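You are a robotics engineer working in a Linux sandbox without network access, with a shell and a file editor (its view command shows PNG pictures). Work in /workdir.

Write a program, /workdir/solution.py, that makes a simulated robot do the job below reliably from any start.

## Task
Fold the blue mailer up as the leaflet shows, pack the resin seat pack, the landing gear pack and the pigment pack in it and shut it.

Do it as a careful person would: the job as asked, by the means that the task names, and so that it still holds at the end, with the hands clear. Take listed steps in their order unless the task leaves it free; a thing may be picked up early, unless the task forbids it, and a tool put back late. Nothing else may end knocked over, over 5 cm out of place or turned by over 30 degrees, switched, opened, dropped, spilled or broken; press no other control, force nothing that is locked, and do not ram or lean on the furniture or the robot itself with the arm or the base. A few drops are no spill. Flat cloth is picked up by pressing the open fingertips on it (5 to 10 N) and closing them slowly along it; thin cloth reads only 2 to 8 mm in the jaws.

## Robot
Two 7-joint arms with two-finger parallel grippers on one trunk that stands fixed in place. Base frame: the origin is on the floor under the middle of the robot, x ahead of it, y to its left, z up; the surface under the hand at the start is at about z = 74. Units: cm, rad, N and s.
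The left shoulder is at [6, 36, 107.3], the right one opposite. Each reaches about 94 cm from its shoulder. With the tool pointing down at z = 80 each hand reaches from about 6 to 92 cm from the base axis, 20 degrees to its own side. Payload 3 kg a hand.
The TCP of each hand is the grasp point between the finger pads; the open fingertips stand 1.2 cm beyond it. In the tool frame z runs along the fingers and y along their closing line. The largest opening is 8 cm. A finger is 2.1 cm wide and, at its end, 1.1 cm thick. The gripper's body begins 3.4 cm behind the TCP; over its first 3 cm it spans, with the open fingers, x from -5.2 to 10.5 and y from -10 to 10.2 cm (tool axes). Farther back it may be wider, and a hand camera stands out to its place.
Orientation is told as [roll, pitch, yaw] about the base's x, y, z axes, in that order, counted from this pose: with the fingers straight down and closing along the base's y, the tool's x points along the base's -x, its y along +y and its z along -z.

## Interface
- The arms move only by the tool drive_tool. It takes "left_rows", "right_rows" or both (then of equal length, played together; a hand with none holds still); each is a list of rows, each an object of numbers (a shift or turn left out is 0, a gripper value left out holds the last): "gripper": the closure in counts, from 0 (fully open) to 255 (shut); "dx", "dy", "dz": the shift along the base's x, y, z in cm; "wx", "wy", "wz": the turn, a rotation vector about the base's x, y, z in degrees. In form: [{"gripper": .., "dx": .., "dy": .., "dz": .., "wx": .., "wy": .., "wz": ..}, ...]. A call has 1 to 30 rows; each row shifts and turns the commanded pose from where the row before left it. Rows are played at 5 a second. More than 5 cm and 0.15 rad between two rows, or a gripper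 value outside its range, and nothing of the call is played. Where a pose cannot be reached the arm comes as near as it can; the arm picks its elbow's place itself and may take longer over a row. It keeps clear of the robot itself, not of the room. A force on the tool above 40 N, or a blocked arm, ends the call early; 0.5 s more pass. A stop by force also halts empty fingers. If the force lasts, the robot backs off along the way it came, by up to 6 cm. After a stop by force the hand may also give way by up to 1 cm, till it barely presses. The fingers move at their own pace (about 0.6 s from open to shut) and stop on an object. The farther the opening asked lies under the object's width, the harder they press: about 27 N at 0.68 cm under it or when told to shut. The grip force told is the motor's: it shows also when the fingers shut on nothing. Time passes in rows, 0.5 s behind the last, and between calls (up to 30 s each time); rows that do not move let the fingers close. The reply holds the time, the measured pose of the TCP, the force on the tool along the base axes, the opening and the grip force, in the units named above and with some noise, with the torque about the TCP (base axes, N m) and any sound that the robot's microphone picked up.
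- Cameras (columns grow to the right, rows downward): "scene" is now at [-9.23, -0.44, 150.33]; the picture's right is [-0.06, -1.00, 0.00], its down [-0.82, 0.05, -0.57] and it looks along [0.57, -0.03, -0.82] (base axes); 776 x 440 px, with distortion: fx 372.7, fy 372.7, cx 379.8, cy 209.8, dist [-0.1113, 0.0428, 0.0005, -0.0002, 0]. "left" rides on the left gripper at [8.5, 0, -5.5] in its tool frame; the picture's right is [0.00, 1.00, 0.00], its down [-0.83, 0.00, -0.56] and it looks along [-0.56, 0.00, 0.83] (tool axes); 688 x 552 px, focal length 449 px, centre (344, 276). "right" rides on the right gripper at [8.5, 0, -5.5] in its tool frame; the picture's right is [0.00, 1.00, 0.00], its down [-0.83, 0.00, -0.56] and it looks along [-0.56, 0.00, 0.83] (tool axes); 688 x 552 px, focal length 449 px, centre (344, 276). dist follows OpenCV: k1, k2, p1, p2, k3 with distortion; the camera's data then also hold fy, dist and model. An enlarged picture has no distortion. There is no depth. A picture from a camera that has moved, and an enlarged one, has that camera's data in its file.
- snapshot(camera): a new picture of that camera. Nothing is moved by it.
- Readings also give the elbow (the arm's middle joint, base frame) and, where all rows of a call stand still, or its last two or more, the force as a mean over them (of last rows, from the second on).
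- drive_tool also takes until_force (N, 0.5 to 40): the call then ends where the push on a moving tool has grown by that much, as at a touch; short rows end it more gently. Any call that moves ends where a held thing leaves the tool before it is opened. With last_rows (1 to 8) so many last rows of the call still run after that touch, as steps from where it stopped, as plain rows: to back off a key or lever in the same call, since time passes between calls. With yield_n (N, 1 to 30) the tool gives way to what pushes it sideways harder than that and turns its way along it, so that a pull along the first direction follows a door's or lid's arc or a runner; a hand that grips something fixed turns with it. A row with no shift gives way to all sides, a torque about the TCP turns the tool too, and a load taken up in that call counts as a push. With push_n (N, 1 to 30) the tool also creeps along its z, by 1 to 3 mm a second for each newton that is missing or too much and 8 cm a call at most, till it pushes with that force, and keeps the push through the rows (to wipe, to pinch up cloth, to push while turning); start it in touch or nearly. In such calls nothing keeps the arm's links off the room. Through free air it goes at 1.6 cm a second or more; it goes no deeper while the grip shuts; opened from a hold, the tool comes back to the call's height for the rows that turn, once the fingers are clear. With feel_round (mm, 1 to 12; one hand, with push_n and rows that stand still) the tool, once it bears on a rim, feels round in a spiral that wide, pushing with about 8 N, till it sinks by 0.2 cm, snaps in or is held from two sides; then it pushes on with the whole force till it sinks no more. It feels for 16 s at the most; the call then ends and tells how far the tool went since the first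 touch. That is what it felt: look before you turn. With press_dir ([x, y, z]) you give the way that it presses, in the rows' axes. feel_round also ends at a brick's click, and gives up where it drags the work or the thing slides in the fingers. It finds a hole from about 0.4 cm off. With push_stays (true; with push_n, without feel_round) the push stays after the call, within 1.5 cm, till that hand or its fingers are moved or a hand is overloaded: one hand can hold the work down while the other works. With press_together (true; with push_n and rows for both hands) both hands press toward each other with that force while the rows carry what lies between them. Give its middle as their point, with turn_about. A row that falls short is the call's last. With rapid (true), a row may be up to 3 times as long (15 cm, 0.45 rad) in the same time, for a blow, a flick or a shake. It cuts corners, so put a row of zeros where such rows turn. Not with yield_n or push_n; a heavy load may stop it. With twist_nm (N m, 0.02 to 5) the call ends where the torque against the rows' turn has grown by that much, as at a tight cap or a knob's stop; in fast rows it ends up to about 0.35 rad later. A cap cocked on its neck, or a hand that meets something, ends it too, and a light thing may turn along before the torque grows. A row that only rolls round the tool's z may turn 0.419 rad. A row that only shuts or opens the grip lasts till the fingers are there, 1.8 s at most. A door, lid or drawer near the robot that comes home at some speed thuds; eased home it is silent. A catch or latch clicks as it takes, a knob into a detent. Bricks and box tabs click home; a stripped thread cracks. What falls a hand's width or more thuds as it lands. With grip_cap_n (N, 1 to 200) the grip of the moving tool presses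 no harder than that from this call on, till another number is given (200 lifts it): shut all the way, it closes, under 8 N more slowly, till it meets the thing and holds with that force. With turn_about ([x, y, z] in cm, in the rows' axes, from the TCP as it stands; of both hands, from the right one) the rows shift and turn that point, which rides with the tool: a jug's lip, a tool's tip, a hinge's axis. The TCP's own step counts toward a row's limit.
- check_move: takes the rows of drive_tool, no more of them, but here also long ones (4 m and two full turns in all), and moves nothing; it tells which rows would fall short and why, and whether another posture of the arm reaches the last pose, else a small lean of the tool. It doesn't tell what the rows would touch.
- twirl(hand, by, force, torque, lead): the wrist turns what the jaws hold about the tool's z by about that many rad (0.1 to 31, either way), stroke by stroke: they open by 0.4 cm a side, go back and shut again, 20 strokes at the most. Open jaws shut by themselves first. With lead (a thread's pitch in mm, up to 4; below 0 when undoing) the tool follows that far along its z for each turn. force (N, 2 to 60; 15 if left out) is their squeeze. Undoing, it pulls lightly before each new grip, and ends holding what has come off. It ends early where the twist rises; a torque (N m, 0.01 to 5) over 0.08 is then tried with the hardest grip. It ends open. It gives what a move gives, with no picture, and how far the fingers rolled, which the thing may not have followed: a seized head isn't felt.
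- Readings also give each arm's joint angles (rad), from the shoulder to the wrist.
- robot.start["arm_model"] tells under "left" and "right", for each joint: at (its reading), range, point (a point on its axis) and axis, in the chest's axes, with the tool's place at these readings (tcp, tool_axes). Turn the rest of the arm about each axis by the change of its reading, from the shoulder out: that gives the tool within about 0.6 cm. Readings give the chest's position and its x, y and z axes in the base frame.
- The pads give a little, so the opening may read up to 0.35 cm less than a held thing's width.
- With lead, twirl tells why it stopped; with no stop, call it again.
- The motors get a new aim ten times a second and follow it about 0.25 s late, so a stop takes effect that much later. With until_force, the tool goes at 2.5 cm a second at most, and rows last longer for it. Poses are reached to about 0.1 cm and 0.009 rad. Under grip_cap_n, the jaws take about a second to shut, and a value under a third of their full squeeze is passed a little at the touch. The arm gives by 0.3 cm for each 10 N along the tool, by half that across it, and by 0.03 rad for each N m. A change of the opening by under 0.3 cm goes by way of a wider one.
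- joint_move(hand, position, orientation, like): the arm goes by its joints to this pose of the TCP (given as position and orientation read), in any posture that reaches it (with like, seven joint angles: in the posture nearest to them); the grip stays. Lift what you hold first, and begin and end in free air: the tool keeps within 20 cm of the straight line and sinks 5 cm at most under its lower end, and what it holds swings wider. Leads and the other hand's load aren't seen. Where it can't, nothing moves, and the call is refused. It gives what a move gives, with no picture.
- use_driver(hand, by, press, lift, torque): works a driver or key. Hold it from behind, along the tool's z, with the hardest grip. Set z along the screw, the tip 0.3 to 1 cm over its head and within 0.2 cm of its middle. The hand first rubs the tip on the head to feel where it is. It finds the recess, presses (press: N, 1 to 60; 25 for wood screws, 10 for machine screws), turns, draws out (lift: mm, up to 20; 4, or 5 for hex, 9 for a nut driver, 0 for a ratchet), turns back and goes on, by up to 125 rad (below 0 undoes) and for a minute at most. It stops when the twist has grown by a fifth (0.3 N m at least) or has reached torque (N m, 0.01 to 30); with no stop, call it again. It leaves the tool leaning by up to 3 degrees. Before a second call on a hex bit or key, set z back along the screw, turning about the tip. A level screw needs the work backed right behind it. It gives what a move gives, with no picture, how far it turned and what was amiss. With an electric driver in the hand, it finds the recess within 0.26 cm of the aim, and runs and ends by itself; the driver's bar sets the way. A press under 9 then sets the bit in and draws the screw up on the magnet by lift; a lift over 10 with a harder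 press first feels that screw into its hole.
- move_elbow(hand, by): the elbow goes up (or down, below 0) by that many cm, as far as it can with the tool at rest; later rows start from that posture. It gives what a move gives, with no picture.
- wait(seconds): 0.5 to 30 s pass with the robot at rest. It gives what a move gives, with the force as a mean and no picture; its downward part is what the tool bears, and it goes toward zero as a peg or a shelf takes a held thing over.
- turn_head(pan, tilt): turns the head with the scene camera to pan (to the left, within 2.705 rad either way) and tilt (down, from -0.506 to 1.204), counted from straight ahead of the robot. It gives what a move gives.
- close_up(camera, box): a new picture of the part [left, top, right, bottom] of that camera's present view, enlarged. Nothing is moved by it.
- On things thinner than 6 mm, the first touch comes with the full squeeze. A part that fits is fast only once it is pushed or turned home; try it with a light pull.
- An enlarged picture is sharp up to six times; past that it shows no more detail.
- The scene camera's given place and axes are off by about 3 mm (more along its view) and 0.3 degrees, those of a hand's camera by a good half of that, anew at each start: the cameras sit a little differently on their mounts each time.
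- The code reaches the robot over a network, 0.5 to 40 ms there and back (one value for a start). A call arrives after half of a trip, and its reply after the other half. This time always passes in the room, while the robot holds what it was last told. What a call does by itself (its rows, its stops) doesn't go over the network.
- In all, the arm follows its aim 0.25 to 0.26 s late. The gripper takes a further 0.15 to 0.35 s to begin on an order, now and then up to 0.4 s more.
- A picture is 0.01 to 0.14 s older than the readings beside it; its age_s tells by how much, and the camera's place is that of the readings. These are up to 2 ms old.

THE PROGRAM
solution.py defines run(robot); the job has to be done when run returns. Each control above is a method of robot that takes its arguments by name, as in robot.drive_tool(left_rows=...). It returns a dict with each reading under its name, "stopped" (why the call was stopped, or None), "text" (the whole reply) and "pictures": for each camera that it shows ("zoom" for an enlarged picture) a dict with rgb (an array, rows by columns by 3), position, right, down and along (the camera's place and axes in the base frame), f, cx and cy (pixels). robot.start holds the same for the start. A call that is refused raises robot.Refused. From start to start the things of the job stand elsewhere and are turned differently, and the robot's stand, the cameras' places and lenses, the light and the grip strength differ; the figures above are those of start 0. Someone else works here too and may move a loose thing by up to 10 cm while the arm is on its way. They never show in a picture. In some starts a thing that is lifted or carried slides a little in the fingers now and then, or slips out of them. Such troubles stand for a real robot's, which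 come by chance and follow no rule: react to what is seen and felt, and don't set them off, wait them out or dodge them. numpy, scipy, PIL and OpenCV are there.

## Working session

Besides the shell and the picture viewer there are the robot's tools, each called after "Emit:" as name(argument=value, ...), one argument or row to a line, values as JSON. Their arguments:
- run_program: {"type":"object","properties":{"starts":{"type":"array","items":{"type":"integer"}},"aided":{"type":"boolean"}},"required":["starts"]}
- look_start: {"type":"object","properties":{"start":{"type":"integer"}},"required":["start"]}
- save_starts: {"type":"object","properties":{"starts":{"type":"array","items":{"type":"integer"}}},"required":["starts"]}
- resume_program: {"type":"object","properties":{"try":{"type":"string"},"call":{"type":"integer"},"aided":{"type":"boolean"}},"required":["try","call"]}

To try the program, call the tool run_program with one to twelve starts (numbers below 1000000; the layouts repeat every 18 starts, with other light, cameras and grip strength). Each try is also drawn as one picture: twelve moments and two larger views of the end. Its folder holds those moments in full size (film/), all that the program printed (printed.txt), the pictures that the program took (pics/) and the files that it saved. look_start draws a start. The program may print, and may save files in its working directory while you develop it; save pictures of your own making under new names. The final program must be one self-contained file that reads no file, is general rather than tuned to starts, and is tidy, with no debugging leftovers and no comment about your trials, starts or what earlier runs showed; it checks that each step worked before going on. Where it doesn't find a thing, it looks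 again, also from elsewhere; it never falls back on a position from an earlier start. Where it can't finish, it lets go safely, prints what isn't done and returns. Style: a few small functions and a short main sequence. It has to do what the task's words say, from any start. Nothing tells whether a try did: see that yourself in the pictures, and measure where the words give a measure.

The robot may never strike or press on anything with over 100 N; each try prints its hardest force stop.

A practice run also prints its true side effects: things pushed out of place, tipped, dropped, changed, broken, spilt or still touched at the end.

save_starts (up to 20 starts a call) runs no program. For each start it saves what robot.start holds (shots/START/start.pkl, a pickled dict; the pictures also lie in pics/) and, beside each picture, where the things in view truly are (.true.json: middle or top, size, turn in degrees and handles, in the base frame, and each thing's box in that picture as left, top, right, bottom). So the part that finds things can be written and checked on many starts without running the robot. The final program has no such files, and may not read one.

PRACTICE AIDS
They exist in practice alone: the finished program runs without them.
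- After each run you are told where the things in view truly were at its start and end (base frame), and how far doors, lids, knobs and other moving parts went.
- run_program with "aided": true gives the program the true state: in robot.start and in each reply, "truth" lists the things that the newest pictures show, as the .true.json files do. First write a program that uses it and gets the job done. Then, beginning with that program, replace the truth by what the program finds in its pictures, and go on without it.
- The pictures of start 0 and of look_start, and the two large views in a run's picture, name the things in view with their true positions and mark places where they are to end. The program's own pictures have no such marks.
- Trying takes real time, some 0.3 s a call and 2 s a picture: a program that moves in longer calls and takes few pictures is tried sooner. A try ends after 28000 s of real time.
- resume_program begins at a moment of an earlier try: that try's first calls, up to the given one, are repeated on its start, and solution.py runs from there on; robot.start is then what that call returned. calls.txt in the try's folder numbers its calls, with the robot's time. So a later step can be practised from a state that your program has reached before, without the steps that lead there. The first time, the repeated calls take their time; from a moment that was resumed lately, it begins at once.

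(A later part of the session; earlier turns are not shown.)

Emit:
resume_program(
  try="084_start3",
  call=73,
)

```text
start 3: the program ran to its end; ended at 121 s after 58 calls; force stops 0; side effects: none; picture: runs/086_start3/film.png
truly, at the start (base frame, cm): blue mailer middle [40.3, 23.2, 74.1], turned -101.0 degrees; resin seat pack middle [43.9, -17.6, 75.2], turned 12.0 degrees; blue mailer inside top [40.7, 23.2, 74.3], turned -101.0 degrees; landing gear pack middle [45.8, -24.6, 75.2], turned 15.0 degrees; pigment pack middle [47.6, -31.6, 75.2], turned 18.0 degrees; blue mailer back wall middle [48.2, 21.7, 74.1], turned to -0.0 degrees (shut 90.0, open 0.0); blue mailer lid middle [55.9, 20.3, 74.1], turned to -0.0 degrees (shut 90.0, open 0.0); blue mailer left back ear middle [50.2, 33.3, 74.1], turned to 0.0 degrees (shut 90.0, open 0.0); blue mailer left outer wall middle [42.6, 35.8, 74.1], turned to -0.0 degrees (shut 90.0, open 0.0); blue mailer right back ear middle [45.9, 10.2, 74.1], turned to 0.0 degrees (shut 90.0, open 0.0); blue mailer front wall middle [32.4, 24.7, 74.1], turned to 0.0 degrees (shut 90.0, open 0.0); blue mailer left lid wing middle [58.0, 30.9, 74.1], turned to 0.0 degrees (shut 90.0, open 0.0); blue mailer right outer wall middle [37.9, 10.7, 74.1], turned to -0.0 degrees (shut 90.0, open 0.0); blue mailer left wall top middle [43.2, 39.0, 74.1], turned to -0.0 degrees (shut 90.0, open 0.0); spares tray middle [45.8, -24.6, 74.4], turned 15.0 degrees; blue mailer right lid wing middle [54.0, 9.7, 74.1], turned to 0.0 degrees (shut 90.0, open 0.0)
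truly, at the end (base frame, cm): blue mailer middle [35.6, 21.3, 74.2], turned -91.0 degrees; resin seat pack middle [43.9, -17.6, 75.2], turned 12.0 degrees; blue mailer inside top [36.0, 21.3, 74.3], turned -91.0 degrees; landing gear pack middle [45.8, -24.6, 75.2], turned 15.0 degrees; pigment pack middle [47.6, -31.6, 75.2], turned 18.0 degrees; blue mailer front wall middle [27.5, 21.5, 74.1], turned to -1.3 degrees (shut 90.0, open 0.0); blue mailer right front ear middle [27.4, 9.7, 74.1], turned to 0.9 degrees (shut 90.0, open 0.0); blue mailer right outer wall middle [35.3, 8.6, 74.2], turned to 0.1 degrees (shut 90.0, open 0.0); blue mailer right wall top middle [35.2, 5.3, 74.2], turned to 0.0 degrees (shut 90.0, open 0.0); blue mailer back wall middle [42.7, 21.2, 76.2], turned to 45.8 degrees (shut 90.0, open 0.0); blue mailer left front ear middle [27.9, 33.2, 74.1], turned to 0.1 degrees (shut 90.0, open 0.0); blue mailer right back ear middle [42.4, 9.4, 76.1], turned to 0.0 degrees (shut 90.0, open 0.0); blue mailer right inner wall middle [35.2, 2.2, 74.2], turned to -0.0 degrees (shut 90.0, open 0.0); blue mailer left outer wall middle [35.8, 34.1, 74.2], turned to -0.0 degrees (shut 90.0, open 0.0); blue mailer lid middle [48.2, 21.1, 81.9], turned to 0.9 degrees (shut 90.0, open 0.0); blue mailer right lid wing middle [48.0, 10.2, 82.0], turned to 0.0 degrees (shut 90.0, open 0.0)
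truly, parts that move: blue mailer back wall turns from 90 (shut) to 0 (open) degrees: -0 at the start, -0 to 45.8 on the way, 45.8 at the end; blue mailer lid turns from 90 (shut) to 0 (open) degrees: -0 at the start, -0 to 0.9 on the way, 0.9 at the end; blue mailer left back ear turns from 90 (shut) to 0 (open) degrees: 0 at the start, 0 to 0 on the way, 0 at the end; blue mailer left outer wall turns from 90 (shut) to 0 (open) degrees: -0 at the start, -0 to -0 on the way, -0 at the end; blue mailer right back ear turns from 90 (shut) to 0 (open) degrees: 0 at the start, 0 to 0 on the way, 0 at the end; blue mailer front wall turns from 90 (shut) to 0 (open) degrees: 0 at the start, -1.3 to 0 on the way, -1.3 at the end; blue mailer left lid wing turns from 90 (shut) to 0 (open) degrees: 0 at the start, -1.4 to 0 on the way, -1.4 at the end; blue mailer right outer wall turns from 90 (shut) to 0 (open) degrees: -0 at the start, -0 to 0.1 on the way, 0.1 at the end
```

```bash
cd /workdir; cat runs/086*/log.txt
```

```text
1 35 2.4 1 [1]
1 35 1.8 0.7 [0.5, 1]
1 30 2 0.7 [-0.5, 0, 0.5, 1]
1 27 2 0.7 [-1, -0.5, 0, 0.5, 1]
1 24 2 0.7 [-1, -0.5, 0, 0.5, 1]
1 rock [-6, -5, -4, -3, -2, -1, 0]
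```

```bash
cd /workdir; ls; ls dev; wc -l dev/*.py; cat dev/b.sh
```

```text
__pycache__
dev
old
pics
runs
sheet.py
shots
solution.py
start0
b.sh
c1.py
c2.py
c3.py
c4.py
c5.py
c6.py
chk.py
core.py
dbg.py
dry.py
e1.py
e2.py
e3.py
e4.py
e5.py
e6.py
e7.py
fold.py
geo.py
kin.py
l.sh
lib.py
lid.py
m1.py
m2.py
m3.py
m4.py
m5.py
m6.py
m7.py
m8.py
m9.py
main.py
mk.sh
q.py
r.sh
s.py
see.py
states.py
t.py
top.py
view.py
    8 dev/c1.py
   11 dev/c2.py
    8 dev/c3.py
    7 dev/c4.py
    7 dev/c5.py
    6 dev/c6.py
   68 dev/chk.py
  226 dev/core.py
   64 dev/dbg.py
   97 dev/dry.py
   24 dev/e1.py
   35 dev/e2.py
   33 dev/e3.py
   28 dev/e4.py
   35 dev/e5.py
   41 dev/e6.py
   20 dev/e7.py
  182 dev/fold.py
  107 dev/geo.py
   38 dev/kin.py
   59 dev/lib.py
   62 dev/lid.py
   19 dev/m1.py
   14 dev/m2.py
   21 dev/m3.py
   18 dev/m4.py
   22 dev/m5.py
   12 dev/m6.py
   12 dev/m7.py
   20 dev/m8.py
   48 dev/m9.py
  204 dev/main.py
    6 dev/q.py
    8 dev/s.py
  240 dev/see.py
    5 dev/states.py
    6 dev/t.py
   12 dev/top.py
   24 dev/view.py
 1857 total
#!/bin/bash
# build with overrides: b.sh "python lines"
cd /workdir; cat dev/core.py dev/see.py dev/fold.py dev/lid.py dev/main.py dev/dbg.py > solution.py; echo "$1" >> solution.py; python3 -m py_compile solution.py
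```

```bash
cd /workdir; cat dev/core.py
```

```text
import re
from collections import namedtuple
from contextlib import suppress

import cv2
import numpy as np
from scipy.ndimage import distance_transform_edt, map_coordinates
from scipy.optimize import least_squares, minimize
from scipy.spatial.transform import Rotation

TABLE = 74.0
SIDE = {"left": 1, "right": -1}
OTHER = {"left": "right", "right": "left"}
DOWN = np.diag([-1.0, 1.0, -1.0])
PARK = {"left": (50, 54, TABLE + 30, 0, 0, 0), "right": (46, -30, TABLE + 32, 0, 0, 0)}

Pack = namedtuple("Pack", "name hue spread strength length width place")
PACKS = (Pack("resin seat pack", 48, 15, 0.25, 6.6, 4.0, 4.7),
         Pack("landing gear pack", 355, 20, 0.17, 7.2, 3.6, -4.9),
         Pack("pigment pack", 145, 32, 0.14, 6.0, 4.2, -0.2))
PACK_HEIGHT, TRAY = 1.6, 0.4


class Failed(Exception):
    """A step did not work."""


# ---------------------------------------------------------------- poses
# A pose is [x, y, z, lean toward x, lean toward y, yaw], in cm and degrees.

def vec(*values):
    return np.array(values, float)


def turn_z(degrees):
    return Rotation.from_euler("z", degrees, degrees=True).as_matrix()


def axes(pose):
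    lean = Rotation.from_rotvec([-pose[4], pose[3], 0], degrees=True).as_matrix()
    return lean @ turn_z(pose[5]) @ DOWN


def pose_of(point, lean=(0, 0), yaw=0, tip=(0, 0, 1.2)):
    """The pose that puts the tool's point `tip` at `point`."""
    pose = vec(*point, *lean, yaw)
    pose[:3] -= axes(pose) @ tip
    return pose


def pose_from(position, turn):
    up = turn.apply([0, 0, 1])
    lean = up[:2] / np.sinc(np.arccos(min(up[2], 1)) / np.pi)
    spin = Rotation.from_rotvec([lean[1], -lean[0], 0]) * turn
    return vec(*position, *np.degrees(lean), spin.as_rotvec(degrees=True)[2])


def closure(opening):
    return float(np.clip(255 * (1 - opening / 8), 0, 255))


class Frame:
    """A level frame on the table; with side -1 it is mirrored left to right."""

    def __init__(self, x, y, yaw, side=1):
        self.place, self.origin, self.yaw, self.side = vec(x, y, yaw), vec(x, y, TABLE), yaw, side
        self.axes = turn_z(yaw) @ np.diag([1, side, 1])

    def mirrored(self, hand):
        return Frame(*self.place, SIDE[hand])

    def near(self, other, shift, turn):
        return np.all(np.abs(self.place - other.place) < (*shift, turn))

    def points(self, local):
        return self.origin + np.asarray(local) @ self.axes.T

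    def local(self, point):
        return (point - self.origin) @ self.axes

    def pose(self, point, lean=(0, 0), yaw=0, tip=(0, 0, 1.2)):
        return pose_of(self.points(point), self.axes[:2, :2] @ lean,
                       self.yaw + self.side * yaw, vec(*tip) * [1, self.side, 1])

    def turned(self, pose, degrees, pivot):
        """The pose turned by a rotation vector about a point, both in this frame."""
        turn = self.axes @ Rotation.from_rotvec(degrees, degrees=True).as_matrix() @ self.axes.T
        pivot = self.points(pivot)
        return pose_from(pivot + turn @ (pose[:3] - pivot), Rotation.from_matrix(turn @ axes(pose) @ DOWN))

    def pitched(self, pose, degrees, x, z):
        """The pose turned about the frame's cross line through (x, z), its top toward +x."""
        return self.turned(pose, (0, degrees, 0), (x, 0, z))


def raised(pose, height):
    return pose + [0, 0, height, 0, 0, 0]


def backed(pose, distance):
    return pose - [*axes(pose)[:, 2] * distance, 0, 0, 0]


# ---------------------------------------------------------------- arms

class Arms:
    """Drives the hands through absolute poses and keeps the latest readings."""

    def __init__(self, robot):
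        self.robot, self.reading, self.clicks = robot, robot.start, 0
        self.aim = {hand: self.pose(hand) for hand in SIDE}
        self.posture = {hand: list(robot.start[hand + "_joint angles"]) for hand in SIDE}

    def call(self, name, **arguments):
        reply = getattr(self.robot, name)(**arguments)
        if "left_position" in reply:
            self.reading = reply
        self.clicks += "click" in str(reply.get("heard"))
        return reply

    def pose(self, hand):
        return pose_from(self.reading[hand + "_position"],
                         Rotation.from_euler("xyz", self.reading[hand + "_orientation"]))

    def force(self, hand):
        return vec(*self.reading[hand + "_force"])

    def width(self, hand):
        return self.reading[hand + "_width"]

    def move(self, paths, step=4.0, opening=None, still=0, touch=False, **options):
        """Play a list of poses (or one pose) for each hand; tells whether the move was stopped."""
        paths = {hand: np.vstack([self.aim[hand], path]) for hand, path in paths.items()}
        legs = np.abs([np.diff(path, axis=0) for path in paths.values()])
        turns = np.linalg.norm(legs[..., 3:5], axis=2) + legs[..., 5]
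        sizes = np.maximum(np.linalg.norm(legs[..., :3], axis=2) / step, turns / min(8.4, 5 * step)).max(axis=0)
        times = np.concatenate([[0]] + [leg + np.arange(1, count + 1) / count for leg, count
                                        in enumerate(np.maximum(1, np.ceil(sizes - 1e-6)))])
        if sizes[-1] * step > 1.5 < step:
            times = np.insert(times, -1, times[-1] - vec(0.4, 0.1) * (times[-1] - times[-2]))
        times = np.append(times, [times[-1]] * still)
        dense = {hand: np.column_stack([np.interp(times, np.arange(len(path)), column) for column in path.T])
                 for hand, path in paths.items()}
        widths = [None] * len(times)
        if opening is not None:
            widths = np.interp(times, np.linspace(0, times[-1], np.size(opening)), np.ravel(opening))
        for first in range(0, len(times) - 1, 30):
            parts = {hand: poses[first:first + 31] for hand, poses in dense.items()}
            rows = {hand + "_rows": self.rows(poses, widths[first:]) for hand, poses in parts.items()}
            stopped = self.call("drive_tool", **rows, **options)["stopped"]
            self.aim.update({hand: poses[-1] for hand, poses in parts.items()})
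            if stopped:
                resting = {hand: self.aim[hand] for hand in SIDE if hand not in paths}
                self.aim = {hand: self.pose(hand) for hand in SIDE}
                slipped = re.search(r"row (\d+).*left the tool", stopped)
                if not (touch or slipped):
                    raise Failed("a move was stopped: " + stopped)
                if resting:
                    self.move(resting, step=0.3)
                if not slipped:
                    return True
                done = first + int(slipped[1])
                return self.move({hand: poses[done:] for hand, poses in dense.items()}, step,
                                 None if opening is None else widths[done - 1:], touch=touch, **options)
        for hand in paths:
            miss = self.pose(hand) - self.aim[hand]
            if np.linalg.norm(miss[:3]) > 1.6 or np.linalg.norm(miss[3:]) > 7:
                self.aim[hand] = self.pose(hand)
                raise Failed("the %s hand fell short of its pose %s" % (hand, miss.round(1)))
        return False

    @staticmethod
    def rows(poses, openings):
        rows = []
        for before, after, opening in zip(poses, poses[1:], openings[1:]):
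            turn = Rotation.from_matrix(axes(after) @ axes(before).T).as_rotvec(degrees=True)
            rows.append(dict(zip(("dx", "dy", "dz", "wx", "wy", "wz"), map(float, [*(after - before)[:3], *turn]))))
            if opening is not None:
                rows[-1]["gripper"] = closure(opening)
        return rows

    def go(self, hand, *poses, **options):
        return self.move({hand: np.array(poses)}, **options)

    def grip(self, hand, opening, **options):
        self.go(hand, self.aim[hand], opening=opening, **options)

    def rise(self, hand, height):
        if self.aim[hand][2] < TABLE + height:
            self.go(hand, raised(self.aim[hand], TABLE + height - self.aim[hand][2]))

    def fly(self, hand, *poses, height=14, opening=None):
        """Go to the first pose by way of free air above it, then on through the others."""
        over = (raised(pose, max(0, TABLE + height - pose[2])) for pose in (self.aim[hand], poses[0]))
        self.go(hand, *over, *poses, opening=opening)

    def park(self, hand):
        """Take the hand out of the way and unwind its arm to the posture that it began in."""
        if np.allclose(self.aim[hand], PARK[hand], atol=1):
            return
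        self.fly(hand, vec(*PARK[hand]) + (0, 12 * (hand == "right"), 0, 0, 0, 0), height=24 if hand == "left" else 16)
        self.call("joint_move", hand=hand, position=list(PARK[hand][:3]), orientation=[0, 0, 0], like=self.posture[hand])
        self.aim[hand] = self.pose(hand)

    def clear(self):
        for hand in SIDE:
            self.park(hand)

    def pinch(self, hand, thing, least, most, **options):
        self.grip(hand, 0, still=2, touch=True, **options)
        if not least < self.width(hand) < most:
            raise Failed("the %s hand did not catch %s" % (hand, thing))

    def bear(self, hand, newtons):
        """From near a touch, press down with about this force and keep it."""
        self.go(hand, self.aim[hand], still=2)
        for _ in range(14):
            force = self.force(hand)[2]
            if abs(newtons - force) < 0.12 * newtons + 0.7:
                return
            drop, step = (np.clip(0.033 * (newtons - force), -0.5, 0.5), 0.25) if force > 1.5 else (0.25, 0.09)
            self.go(hand, raised(self.aim[hand], -drop), step=step, still=2, touch=True)
        raise Failed("the %s hand found nothing to bear on" % hand)

    def wait(self, seconds):
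        self.call("wait", seconds=seconds)
```

```bash
cd /workdir; cat dev/see.py
```

```text
# ---------------------------------------------------------------- the mailer's shape
# Its frame lies under the middle of the base: x runs toward the lid, y to the left.

BACK, END, MID = 5.15, 9.8, 0.15        # the creases round the base, and half the card's thickness
WALL, LID, FLAP, WING = 5.8, 9.9, 5.15, 8.7


def polar(degrees, along, across=0.0):
    """The point that lies `along` a panel turned by so many degrees, and `across` behind it."""
    c, s = np.cos(np.radians(degrees)), np.sin(np.radians(degrees))
    return along * c + across * s, along * s - across * c


def flat_face(half):
    return vec(*[(x, y, 2 * MID) for x, y in half], *[(x, -y, 2 * MID) for x, y in half[::-1]])


def block(length, width, height):
    square = vec((-1, -1), (1, -1), (1, 1), (-1, 1)) * (length / 2, width / 2)
    low, high = (np.column_stack([square, [z] * 4]) for z in (0, height))
    return [low, high] + [vec(low[k - 1], low[k], high[k], high[k - 1]) for k in range(4)]


def wall_face(angle, rest):
    """The back wall with its ears and with what lies beyond, raised by the angle."""
    face = flat_face([(5.15, 9.45), (5.4, 13.7), (5.8, 14.1), (9.1, 14.1), (10.6, 11.6), (10.75, 9.5), *rest])
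    x, z = polar(angle, face[:, 0] - BACK, -MID)
    return np.column_stack([BACK + x, face[:, 1], MID + z])


def lid_face(angle):
    return wall_face(angle, [(11.25, 9.2), (11.65, 10.2), (13.1, 11.9), (15.3, 13.55), (18.4, 13.55), (20.1, 8.75),
                             (20.85, 8.75), (20.85, 8.3), (24, 8.3), (25.3, 7.7), (26, 6.2)])


def inside(box, place):
    return np.all(np.abs(box.local(place.origin)) < (3.6, 7.4, 1))


FRONT, STANDING = (wall_face(angle, [(10.95, 9.5)]) * (-1, 1, 1) for angle in (0, 85))
LEFT = flat_face([(0, 5.3), (15.65, 5.3), (15.8, 4.85), (16.35, 4.85), (21.8, 4.55), (21.8, 0.9), (22.1, 0.8)])[:, [1, 0, 2]]
RIGHT = LEFT * (1, -1, 1)
SHELL = [face + (0, 0, 0.5) for face in block(10.6, 19.9, 5.6)]     # its foot is lost in shadow
BLANK = [FRONT, LEFT, RIGHT, lid_face(0)]


# ---------------------------------------------------------------- seeing

class View:
    """A picture with its camera; `error` is the shift and the turn of the camera on its mount."""

    def __init__(self, picture, error=(0,) * 6):
        self.place, self.error = vec(*picture["position"]), vec(*error)
        self.axes = vec(picture["right"], picture["down"], picture["along"])
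        self.focal, self.centre = picture["f"], vec(picture["cx"], picture["cy"]) - 0.5
        rgb = cv2.GaussianBlur(picture["rgb"].astype(np.float32), (0, 0), 0.8)
        self.rgb = rgb / np.median(rgb[rgb[..., 0] >= np.percentile(rgb[..., 0], 70)], axis=0)
        red, _, blue = cv2.split(self.rgb)
        self.blue = blue - red > 0.2 * (blue + red) + 0.02
        self.rim = np.where(self.blue, 0.5 - distance_transform_edt(self.blue), distance_transform_edt(~self.blue) - 0.5)

    def local(self, points):
        turn = Rotation.from_rotvec(self.error[3:], degrees=True).as_matrix()
        return (points - self.place) @ self.axes.T @ turn + self.error[:3]

    def project(self, points):
        local = self.local(points)
        return self.centre + self.focal * local[..., :2] / np.maximum(local[..., 2:], 1)

    def sample(self, image, points, outside=0.0):
        pixels = np.moveaxis(self.project(points), -1, 0)[::-1]
        return map_coordinates(image.astype(np.float32), pixels, order=1, cval=outside)

    def gaps(self, points):
        """How far outside the blue the points appear, in cm."""
        return self.sample(self.rim, points, 99) * self.local(points)[..., 2] / self.focal

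    def on_plane(self, pixel, height):
        ray = vec(*(pixel - self.centre) / self.focal, 1) @ self.axes
        return self.place + ray * (TABLE + height - self.place[2]) / ray[2]

    def cover(self, box, faces):
        mask = np.zeros(self.blue.shape, np.uint8)
        for face in faces:
            cv2.fillPoly(mask, [np.rint(self.project(box.points(face))).astype(np.int32)], 1)
        return mask

    def outline(self, box, faces, behind=()):
        """Points on those edges of the faces that should show against the table."""
        points = np.vstack([np.linspace(a, b, 1 + int(np.linalg.norm(b - a) / 0.4), endpoint=False)
                            for face in faces for a, b in zip(face, np.roll(face, 1, axis=0))])
        inner = cv2.erode(self.cover(box, [*faces, *behind]), np.ones((3, 3), np.uint8))
        return points[self.sample(inner, box.points(points), 1) < 0.9]

    def agreement(self, box, faces, behind=()):
        gaps = self.gaps(box.points(self.outline(box, faces, behind)))
        return np.sum(np.abs(gaps) < 0.3) / max(len(gaps), 30)

    def fit(self, box, faces, behind=()):
        for scale in (0.6, 0.15):
            points = self.outline(box, faces, behind)
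            if len(points) > 30:
                box = Frame(*least_squares(lambda place: self.gaps(Frame(*place).points(points)), box.place,
                                           loss="cauchy", f_scale=scale, x_scale=(1, 1, 4)).x)
        return box

    def search(self, box, faces, shift, turn):
        """The place near the given one where the outline of the faces runs best along the rim of the blue."""
        points = self.outline(box, faces)[::3]
        shifts = np.mgrid[-shift:shift + 0.1, -shift:shift + 0.1, :1].reshape(3, -1, 1).transpose(1, 2, 0)
        yaws = box.yaw + np.arange(-turn, turn + 1, 4)
        costs = [np.minimum(np.abs(self.gaps(Frame(*box.place[:2], yaw).points(points) + shifts)), 1.2).sum(axis=1)
                 for yaw in yaws]
        best_yaw, best_shift = np.unravel_index(np.argmin(costs), np.shape(costs))
        return Frame(*(box.origin + shifts[best_shift, 0])[:2], yaws[best_yaw])

    def pack(self, pack):
        """The frame under a pack, from the hull of its colour, or None."""
        hue, strength, value = cv2.split(cv2.cvtColor(self.rgb, cv2.COLOR_RGB2HSV))
        mask = (np.abs((hue - pack.hue + 180) % 360 - 180) < pack.spread) & (strength * np.minimum(1, 1.6 * value) > pack.strength)
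        mask = cv2.morphologyEx(mask.astype(np.uint8), cv2.MORPH_CLOSE, np.ones((5, 5), np.uint8))
        corners = np.vstack(block(pack.length, pack.width, PACK_HEIGHT)[:2]) + (0, 0, TRAY)

        def misfit(place, hull):
            shape = cv2.convexHull(self.project(Frame(*place).points(corners)).astype(np.float32))
            common = cv2.intersectConvexConvex(shape, hull)[0]
            return 1 - common / (cv2.contourArea(shape) + cv2.contourArea(hull) - common)

        hulls = [cv2.convexHull(blob)[:, 0].astype(np.float32) for blob
                 in cv2.findContours(mask, cv2.RETR_EXTERNAL, cv2.CHAIN_APPROX_SIMPLE)[0] if cv2.contourArea(blob) > 40]
        guesses = [(vec(*self.on_plane(hull.mean(axis=0), 1.2)[:2], yaw), hull) for hull in hulls for yaw in range(0, 180, 15)]
        guesses = [(place, hull) for place, hull in guesses if 28 < place[0] < 88 and -48 < place[1] < 45]
        if not guesses:
            return None
        first, hull = min(guesses, key=lambda guess: misfit(*guess))
        best = minimize(misfit, first, (hull,), "Nelder-Mead", options={"initial_simplex": first + np.eye(4, 3) * (0.5, 0.5, 6)})
        return Frame(*best.x[:2], (best.x[2] + 90) % 180 - 90) if best.fun < 0.45 else None


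class Eyes:
    """Keeps track of the mailer with the head camera, which it first sets right against a hand's camera."""

    def __init__(self, arms):
        self.arms, self.error, self.box, self.view, self.edge, self.window = arms, np.zeros(6), None, None, None, None

    def begin(self):
        camera = self.arms.robot.start["pictures"]["scene"]
        centre, half = vec(camera["cx"], camera["cy"]), camera["f"] * vec(0.56, 0.32)
        self.window = [int(value) for value in (*centre - half, *centre + half)]
        self.arms.call("turn_head", pan=0.08, tilt=0.87)
        self.find(BLANK)
        self.calibrate()
        self.edge = self.table_edge()

    def look(self):
        return View(self.arms.call("close_up", camera="scene", box=self.window)["pictures"]["zoom"], self.error)

    def through(self, hand):
        return View(self.arms.call("snapshot", camera=hand)["pictures"][hand])

    def views(self, hand):
        """Pictures of the table: from the head, with the hands out of the way, then from a hand at several places."""
        self.arms.clear()
        yield self.look()
        for x, y in ((44, 22), (56, 22), (50, 4)):
            self.arms.fly(hand, pose_of((x, y * SIDE[hand], TABLE + 32), (15, 0)))
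            view = self.through(hand)
            self.arms.clear()
            yield view

    def find(self, faces, lid=None):
        """The mailer's frame, from the faces that lie firm; `lid` is about the angle at which its lid stands."""
        behind = [] if lid is None else [lid_face(lid)]
        for self.view in self.views("left"):
            near = self.box or Frame(54, 14, 0)
            for shift, turn in ((0, 0), (12, 32), (22, 88))[0 if self.box else 2:]:
                box = self.view.fit(self.view.search(near, faces + behind, shift, turn), faces, behind)
                share = self.view.agreement(box, faces, behind); log('find', shift, box.place, '%.2f' % share, vs_truth(box))
                if share > 0.6:
                    self.box = box
                    return box
        raise Failed("the mailer is not seen in the shape that it should have")

    def find_pack(self, pack):
        for view in self.views("right"):
            place = view.pack(pack)
            if place:
                return place
        raise Failed("the %s is not seen" % pack.name)

    def sees_packed(self, pack):
        self.arms.fly("right", self.box.pose((-1.5, 0, 14)), height=12)
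        place = self.through("right").pack(pack); log('packed?', place and self.box.local(place.origin))
        return place is not None and inside(self.box, place)

    def sees_shut(self):
        """From the side, nothing blue may stand above the walls or before the front one."""
        self.arms.fly("left", self.box.pose((0, 24, 10), (0, 35), -90), opening=8)
        view = self.through("left")
        gaps = view.gaps(self.box.points([(-4, -8.5, 7.3), (-6.6, 8, 4), (0, 9.9, 3)])); log('shut?', gaps)
        return min(gaps[:2]) > 0 > gaps[2]

    def lid_angle(self):
        angle = max(range(0, 100, 2), key=lambda angle: self.view.agreement(self.box, [lid_face(angle)], [LEFT, RIGHT])); log('lid angle', angle)
        return angle

    def calibration_poses(self):
        return [pose_of((max(self.box.place[0] + 2, 48), self.box.place[1], TABLE + 28), yaw=yaw) for yaw in (-80, 70)]

    def calibrate(self):
        """See the blank through the left hand's camera from two sides, and solve for both cameras' errors."""
        views = []
        for pose in self.calibration_poses():
            self.arms.fly("left", pose)
            views.append(self.through("left"))
        box = self.find(BLANK)
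        views.append(self.view)
        outlines = [view.outline(box, BLANK) for view in views]

        def gaps(values):
            views[0].error = views[1].error = values[3:9]
            views[2].error = values[9:]
            return np.concatenate([view.gaps(Frame(*values[:3]).points(points)) for view, points in zip(views, outlines)]
                                  + [0.25 * values[3:]])

        values = vec(*box.place, *np.zeros(12))
        for scale in (0.6, 0.12):
            values = least_squares(gaps, values, loss="cauchy", f_scale=scale).x
        self.box, self.error = Frame(*values[:3]), values[9:]; log('cal', values[3:], vs_truth(self.box), ['%.2f' % v.agreement(self.box, BLANK) for v in views])

    def table_edge(self):
        """The x at which the table's top ends in front."""
        grid = np.mgrid[22:60:0.1, -15:35:0.5, TABLE:TABLE + 1].squeeze().transpose(1, 2, 0)
        light = np.median(np.log(self.view.sample(self.view.rgb[..., 2], grid) + 0.05), axis=1)
        rise = light[6:] - light[:-6]
        lit = light[6:] > np.median(light[-60:]) - 0.5
        edge = grid[3 + np.argmax(rise * lit), 0, 0]; log('edge', edge)
        return edge
```

```bash
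cd /workdir; cat dev/fold.py
```

```text
# ---------------------------------------------------------------- folding

def span(first, last, step=10):
    return np.linspace(first, last, 2 + int(abs(last - first) / step))


def wall_grip(box, hand, angle, y=5.7, z=3.8, lean=35):
    """The grip on the front wall, which stands at that angle; the hand leans out of the other's way."""
    pose = box.mirrored(hand).pose((-BACK, y, z), (0, lean), -90)
    return box.pitched(pose, angle - 90, -BACK, MID)


def take_front(arms, hand, grip):
    arms.fly(hand, backed(grip, 14), grip, opening=4)
    arms.pinch(hand, "the front wall", 0.15, 0.5, grip_cap_n=200)


def hold_front(arms, box, hand, *grip):
    take_front(arms, hand, wall_grip(box, hand, *grip))
    arms.bear(hand, 15)


def let_go(arms, hand, opening=4):
    arms.grip(hand, opening, touch=True)
    arms.go(hand, backed(arms.aim[hand], 12))


def fold_front_wall(arms, box):
    def under(angle):
        reach, depth = np.interp(angle, [55, 60, 150], [5.8, 5.0, 4.4]), np.interp(angle, [0, 25, 55, 60], [2.4, 1.4, 0.7, 0])
        x, z = polar(angle, reach, MID)
        lean = np.interp(angle, [90, 130, 160], [-35, -30, -25]), np.interp(angle, [0, 50, 130], [0, -10, -24])
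        return box.pose((-BACK - x, np.interp(angle, [30, 95, 135], [-4, -6, -7.8]), MID + z), lean, 90, tip=(0, 4, 1.2 - depth))

    low = raised(under(0), -1)
    arms.fly("right", low - [2.5, 0, 0, 0, 0, 0], opening=8, height=9)
    arms.go("right", low, step=1)
    arms.fly("left", box.pose((0.5, 3.5, 1.0), lean=(20, 17)), opening=0, height=16)
    arms.bear("left", 29); show(arms, 'held')
    arms.go("right", *map(under, span(0, 148, 5)), step=1)
    press_on(arms, "right", map(under, range(152, 166, 4)), 10); show(arms, 'front over')
    arms.go("right", *map(under, span(148, 60)), step=1); show(arms, 'front back')
    arms.go("left", arms.aim["left"] + [1, 1, 1.5, 0, 0, 0], arms.aim["left"] + [3, 12, 4, 0, 0, 0])


def fold_front_ear(arms, box, hand):
    def behind(angle):
        y, x = polar(angle, 3.3, 1.2)
        pose = box.mirrored(hand).pose((x - BACK, 9.45 + y, 2.6), (0, 22), -90, tip=(0, 3.05, 1.2))
        return box.pitched(pose, -6, -BACK, MID)

    arms.fly(hand, behind(-45), opening=5, height=9)
    arms.go(hand, *map(behind, span(-45, 150, 15)), step=1.2); show(arms, 'ear150')
    arms.go(hand, wall_grip(box, hand, 84, 6.8, 2.6, 22), step=1)
    arms.pinch(hand, "the front ear", 0.48, 1.0, grip_cap_n=200)
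    arms.wait(4); show(arms, 'ear pinched')
    let_go(arms, hand, 5)


def raise_lid(arms, box):
    """Rock the blank over the table's edge, slip a finger under the flap and lift."""
    def under(angle, y=6.8):
        x, z = polar(angle, 17.6)
        return box.pose((BACK + x, y, MID + z), (9, 37), 66, tip=(0.9, 0, 1.2))

    arms.fly("right", box.pose((-6.1, -3, 0.9), yaw=90), opening=6.6)
    arms.bear("right", 26)
    held = arms.aim["right"]
    arms.fly("left", under(8, 11), opening=0); show(arms, 'held')
    arms.go("right", box.pitched(raised(held, 0.65), -14, -6, 0), step=1); show(arms, 'rocked')
    arms.go("left", under(8), step=1.5); show(arms, 'under')
    arms.go("right", held, step=1); show(arms, 'down')
    arms.go("left", *map(under, span(8, 90)), step=2); arms.wait(6); show(arms, 'lid up')
    arms.go("left", *map(under, span(90, 33)), under(33, 14), step=2); show(arms, 'lid rest')
    arms.rise("left", 24)
    arms.rise("right", 6)


def press_on(arms, hand, path, seconds):
    """Follow the poses till the card pushes back hard, and stay till the crease has set."""
    for pose in path:
        arms.go(hand, pose, step=0.4, still=3, touch=True); log(arms.force(hand))
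        if np.linalg.norm(arms.force(hand)) > 12:
            break
    arms.wait(seconds)


def hold_side(arms, box, hand):
    arms.fly(hand, box.mirrored(hand).pose((0, 19.3, 1.6), (0, 18), -90), opening=6.4, height=10)
    arms.bear(hand, 28)


def fold_back_wall(arms, box):
    def behind(angle, reach=19.0):
        reach, depth = (20.85, 2) if angle < 80 else (reach, 0)
        x, z = polar(angle, reach, MID)
        return box.pose((BACK + x, 0, MID + z), (np.interp(angle, [60, 120], [0, 22]), 6), tip=(0.9, 0, 1.2 - depth))

    arms.fly("left", behind(35) + [2, 0, 0, 0, 0, 0], opening=0, height=22); show(arms, 'behind')
    arms.go("left", *map(behind, span(35, 132)), step=2); show(arms, 'back132')
    arms.go("left", behind(132, 4.8), step=2); show(arms, 'slid')
    press_on(arms, "left", [behind(angle, 4.8) for angle in range(138, 164, 4)], 15); show(arms, 'pressed')
    arms.go("left", *[behind(angle, 4.8) for angle in span(135, 112)], behind(112, 19), *map(behind, span(112, 70)), step=1.5); show(arms, 'back rest')
    arms.rise("left", 24)
    arms.go("left", box.pose((9, 26, 23)))


def back_ear_pose(box, hand, angle, opening):
    """The outer finger behind the ear; the hand swings round the lid's wing as the ear turns."""
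    keys = [-15, 20, 50, 80, 100, 125, 170]
    y, x = polar(angle, np.interp(angle, [-15, 100, 140], [4.2, 3.9, 3.6]), np.interp(angle, [-15, 20, 170], [2.5, 1.3, 1.0]))
    lean = np.interp(angle, [-15, 80], [-1, -12]), np.interp(angle, keys, [61, 58, 55, 51, 36, 22, 15])
    yaw = np.interp(angle, keys, [-52, -46, -40, -34, -15, -3, 0])
    give = np.interp(angle, [110, 170], [0, 1.6 if hand == "left" else 0.2])
    point = BACK - x + give, 9.45 + y, np.interp(angle, [80, 140], [3.7, 3.1])
    return box.mirrored(hand).pose(point, lean, yaw, tip=(0, opening / 2 + 0.55, 1.2))


def fold_back_ear(arms, box, hand):
    angles = span(-15, 170, 15)
    openings = np.interp(angles, [110, 170], [8, 1])
    path = [back_ear_pose(box, hand, *step) for step in zip(angles, openings)]
    aside = path[0] + [0.5, 6 * SIDE[hand], 2.5, 0, 0, 0]
    arms.fly(hand, raised(aside, 4), opening=8)
    arms.go(hand, aside, path[0], step=1.2); show(arms, 'be start')
    arms.go(hand, *path[1:], step=1.2, opening=openings); show(arms, 'be170')
    arms.wait(8)
    arms.go(hand, *path[-2:5:-1], step=1.5, opening=openings[:5:-1])
    arms.go(hand, path[6] + [-1, 7 * SIDE[hand], 3, 0, 0, 0]); show(arms, 'be out')


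def stand_lid(arms, box, hand):
    """Push the lid from behind till the back wall stands upright."""
    def behind(angle, y=6.8):
        x, z = polar(angle, 18, 1.25)
        return box.mirrored(hand).pose((BACK + x, y, MID + z), (0, 40), 70)

    arms.fly(hand, behind(52, 16), opening=0, height=22)
    arms.go(hand, *map(behind, span(52, 96)), step=2.5); show(arms, 'lid pushed')
    arms.go(hand, behind(80), behind(80, 16), step=2); show(arms, 'lid stands')


def raise_side(arms, box, hand):
    side, holder = box.mirrored(hand), OTHER[hand]

    def under(angle):
        reach, depth = (12.0, 1.6) if angle < 46 else (10.4, 0)
        y, z = polar(angle, reach, MID)
        return side.pose((-2.8, END + y, MID + z), (0, 44), 90, tip=(0.9, 0, 1.2 - depth))

    held = arms.aim[holder]
    eased = raised(held, 0.5)
    arms.fly(hand, under(14) + [0, 4.5 * SIDE[hand], 0, 0, 0, 0], height=6, opening=0)
    arms.go(holder, eased, side.turned(eased, (8, 0, 0), (0, -22 if hand == "left" else -12, 0)), step=1.5); show(arms, 'lifted')
    arms.go(hand, under(14), step=1.5)
    arms.go(holder, eased, held, step=0.8); show(arms, 'down')
    arms.go(hand, *map(under, span(14, 87)), step=1.2); show(arms, 'side87')
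    arms.go(hand, straddle(side, 10.3, 10.2, 0, 20, 1.1), step=1.5); show(arms, 'turned')


def straddle(side, y, z, opening, lean, back=0):
    return side.pose((-0.9, y, z), (0, lean), tip=(0, -opening / 2 - back, 1.2))


def roll_side(arms, box, hand):
    side = box.mirrored(hand)
    over = [straddle(side, 9.7 + y, 6.15 + z, 4.4, 18, 1.1) for y, z in (polar(angle, 4.1) for angle in (110, 135, 160))]
    down = [straddle(side, y, z, 4.4, lean) for y, z, lean in ((6.5, 6.2, 15), (6.5, 4.5, 6), (6.5, 3, 0), (6.6, 1.8, 0))]
    arms.go(hand, straddle(side, 10.3, 10.2, 4.4, 20, 1.1), step=0.5, opening=(0, 4.4), touch=True)
    arms.go(hand, *over, *down, step=0.7); show(arms, 'rolled')
    arms.go(hand, side.pose((-0.9, 9.4, 1.9)), step=0.15, opening=(4.4, 1), touch=True, grip_cap_n=200)
    arms.pinch(hand, "the side wall", 0.6, 1.3); show(arms, 'pinch')
    clicks = arms.clicks
    arms.grip(hand, 0, still=3, touch=True, grip_cap_n=7)
    for newtons in (22, 30):
        if arms.clicks == clicks:
            arms.bear(hand, newtons); show(arms, 'borne')
    let_go(arms, hand, 3); show(arms, 'shut')
    if arms.clicks == clicks:
        raise Failed("the %s wall's tab did not click into its slot" % hand)
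```

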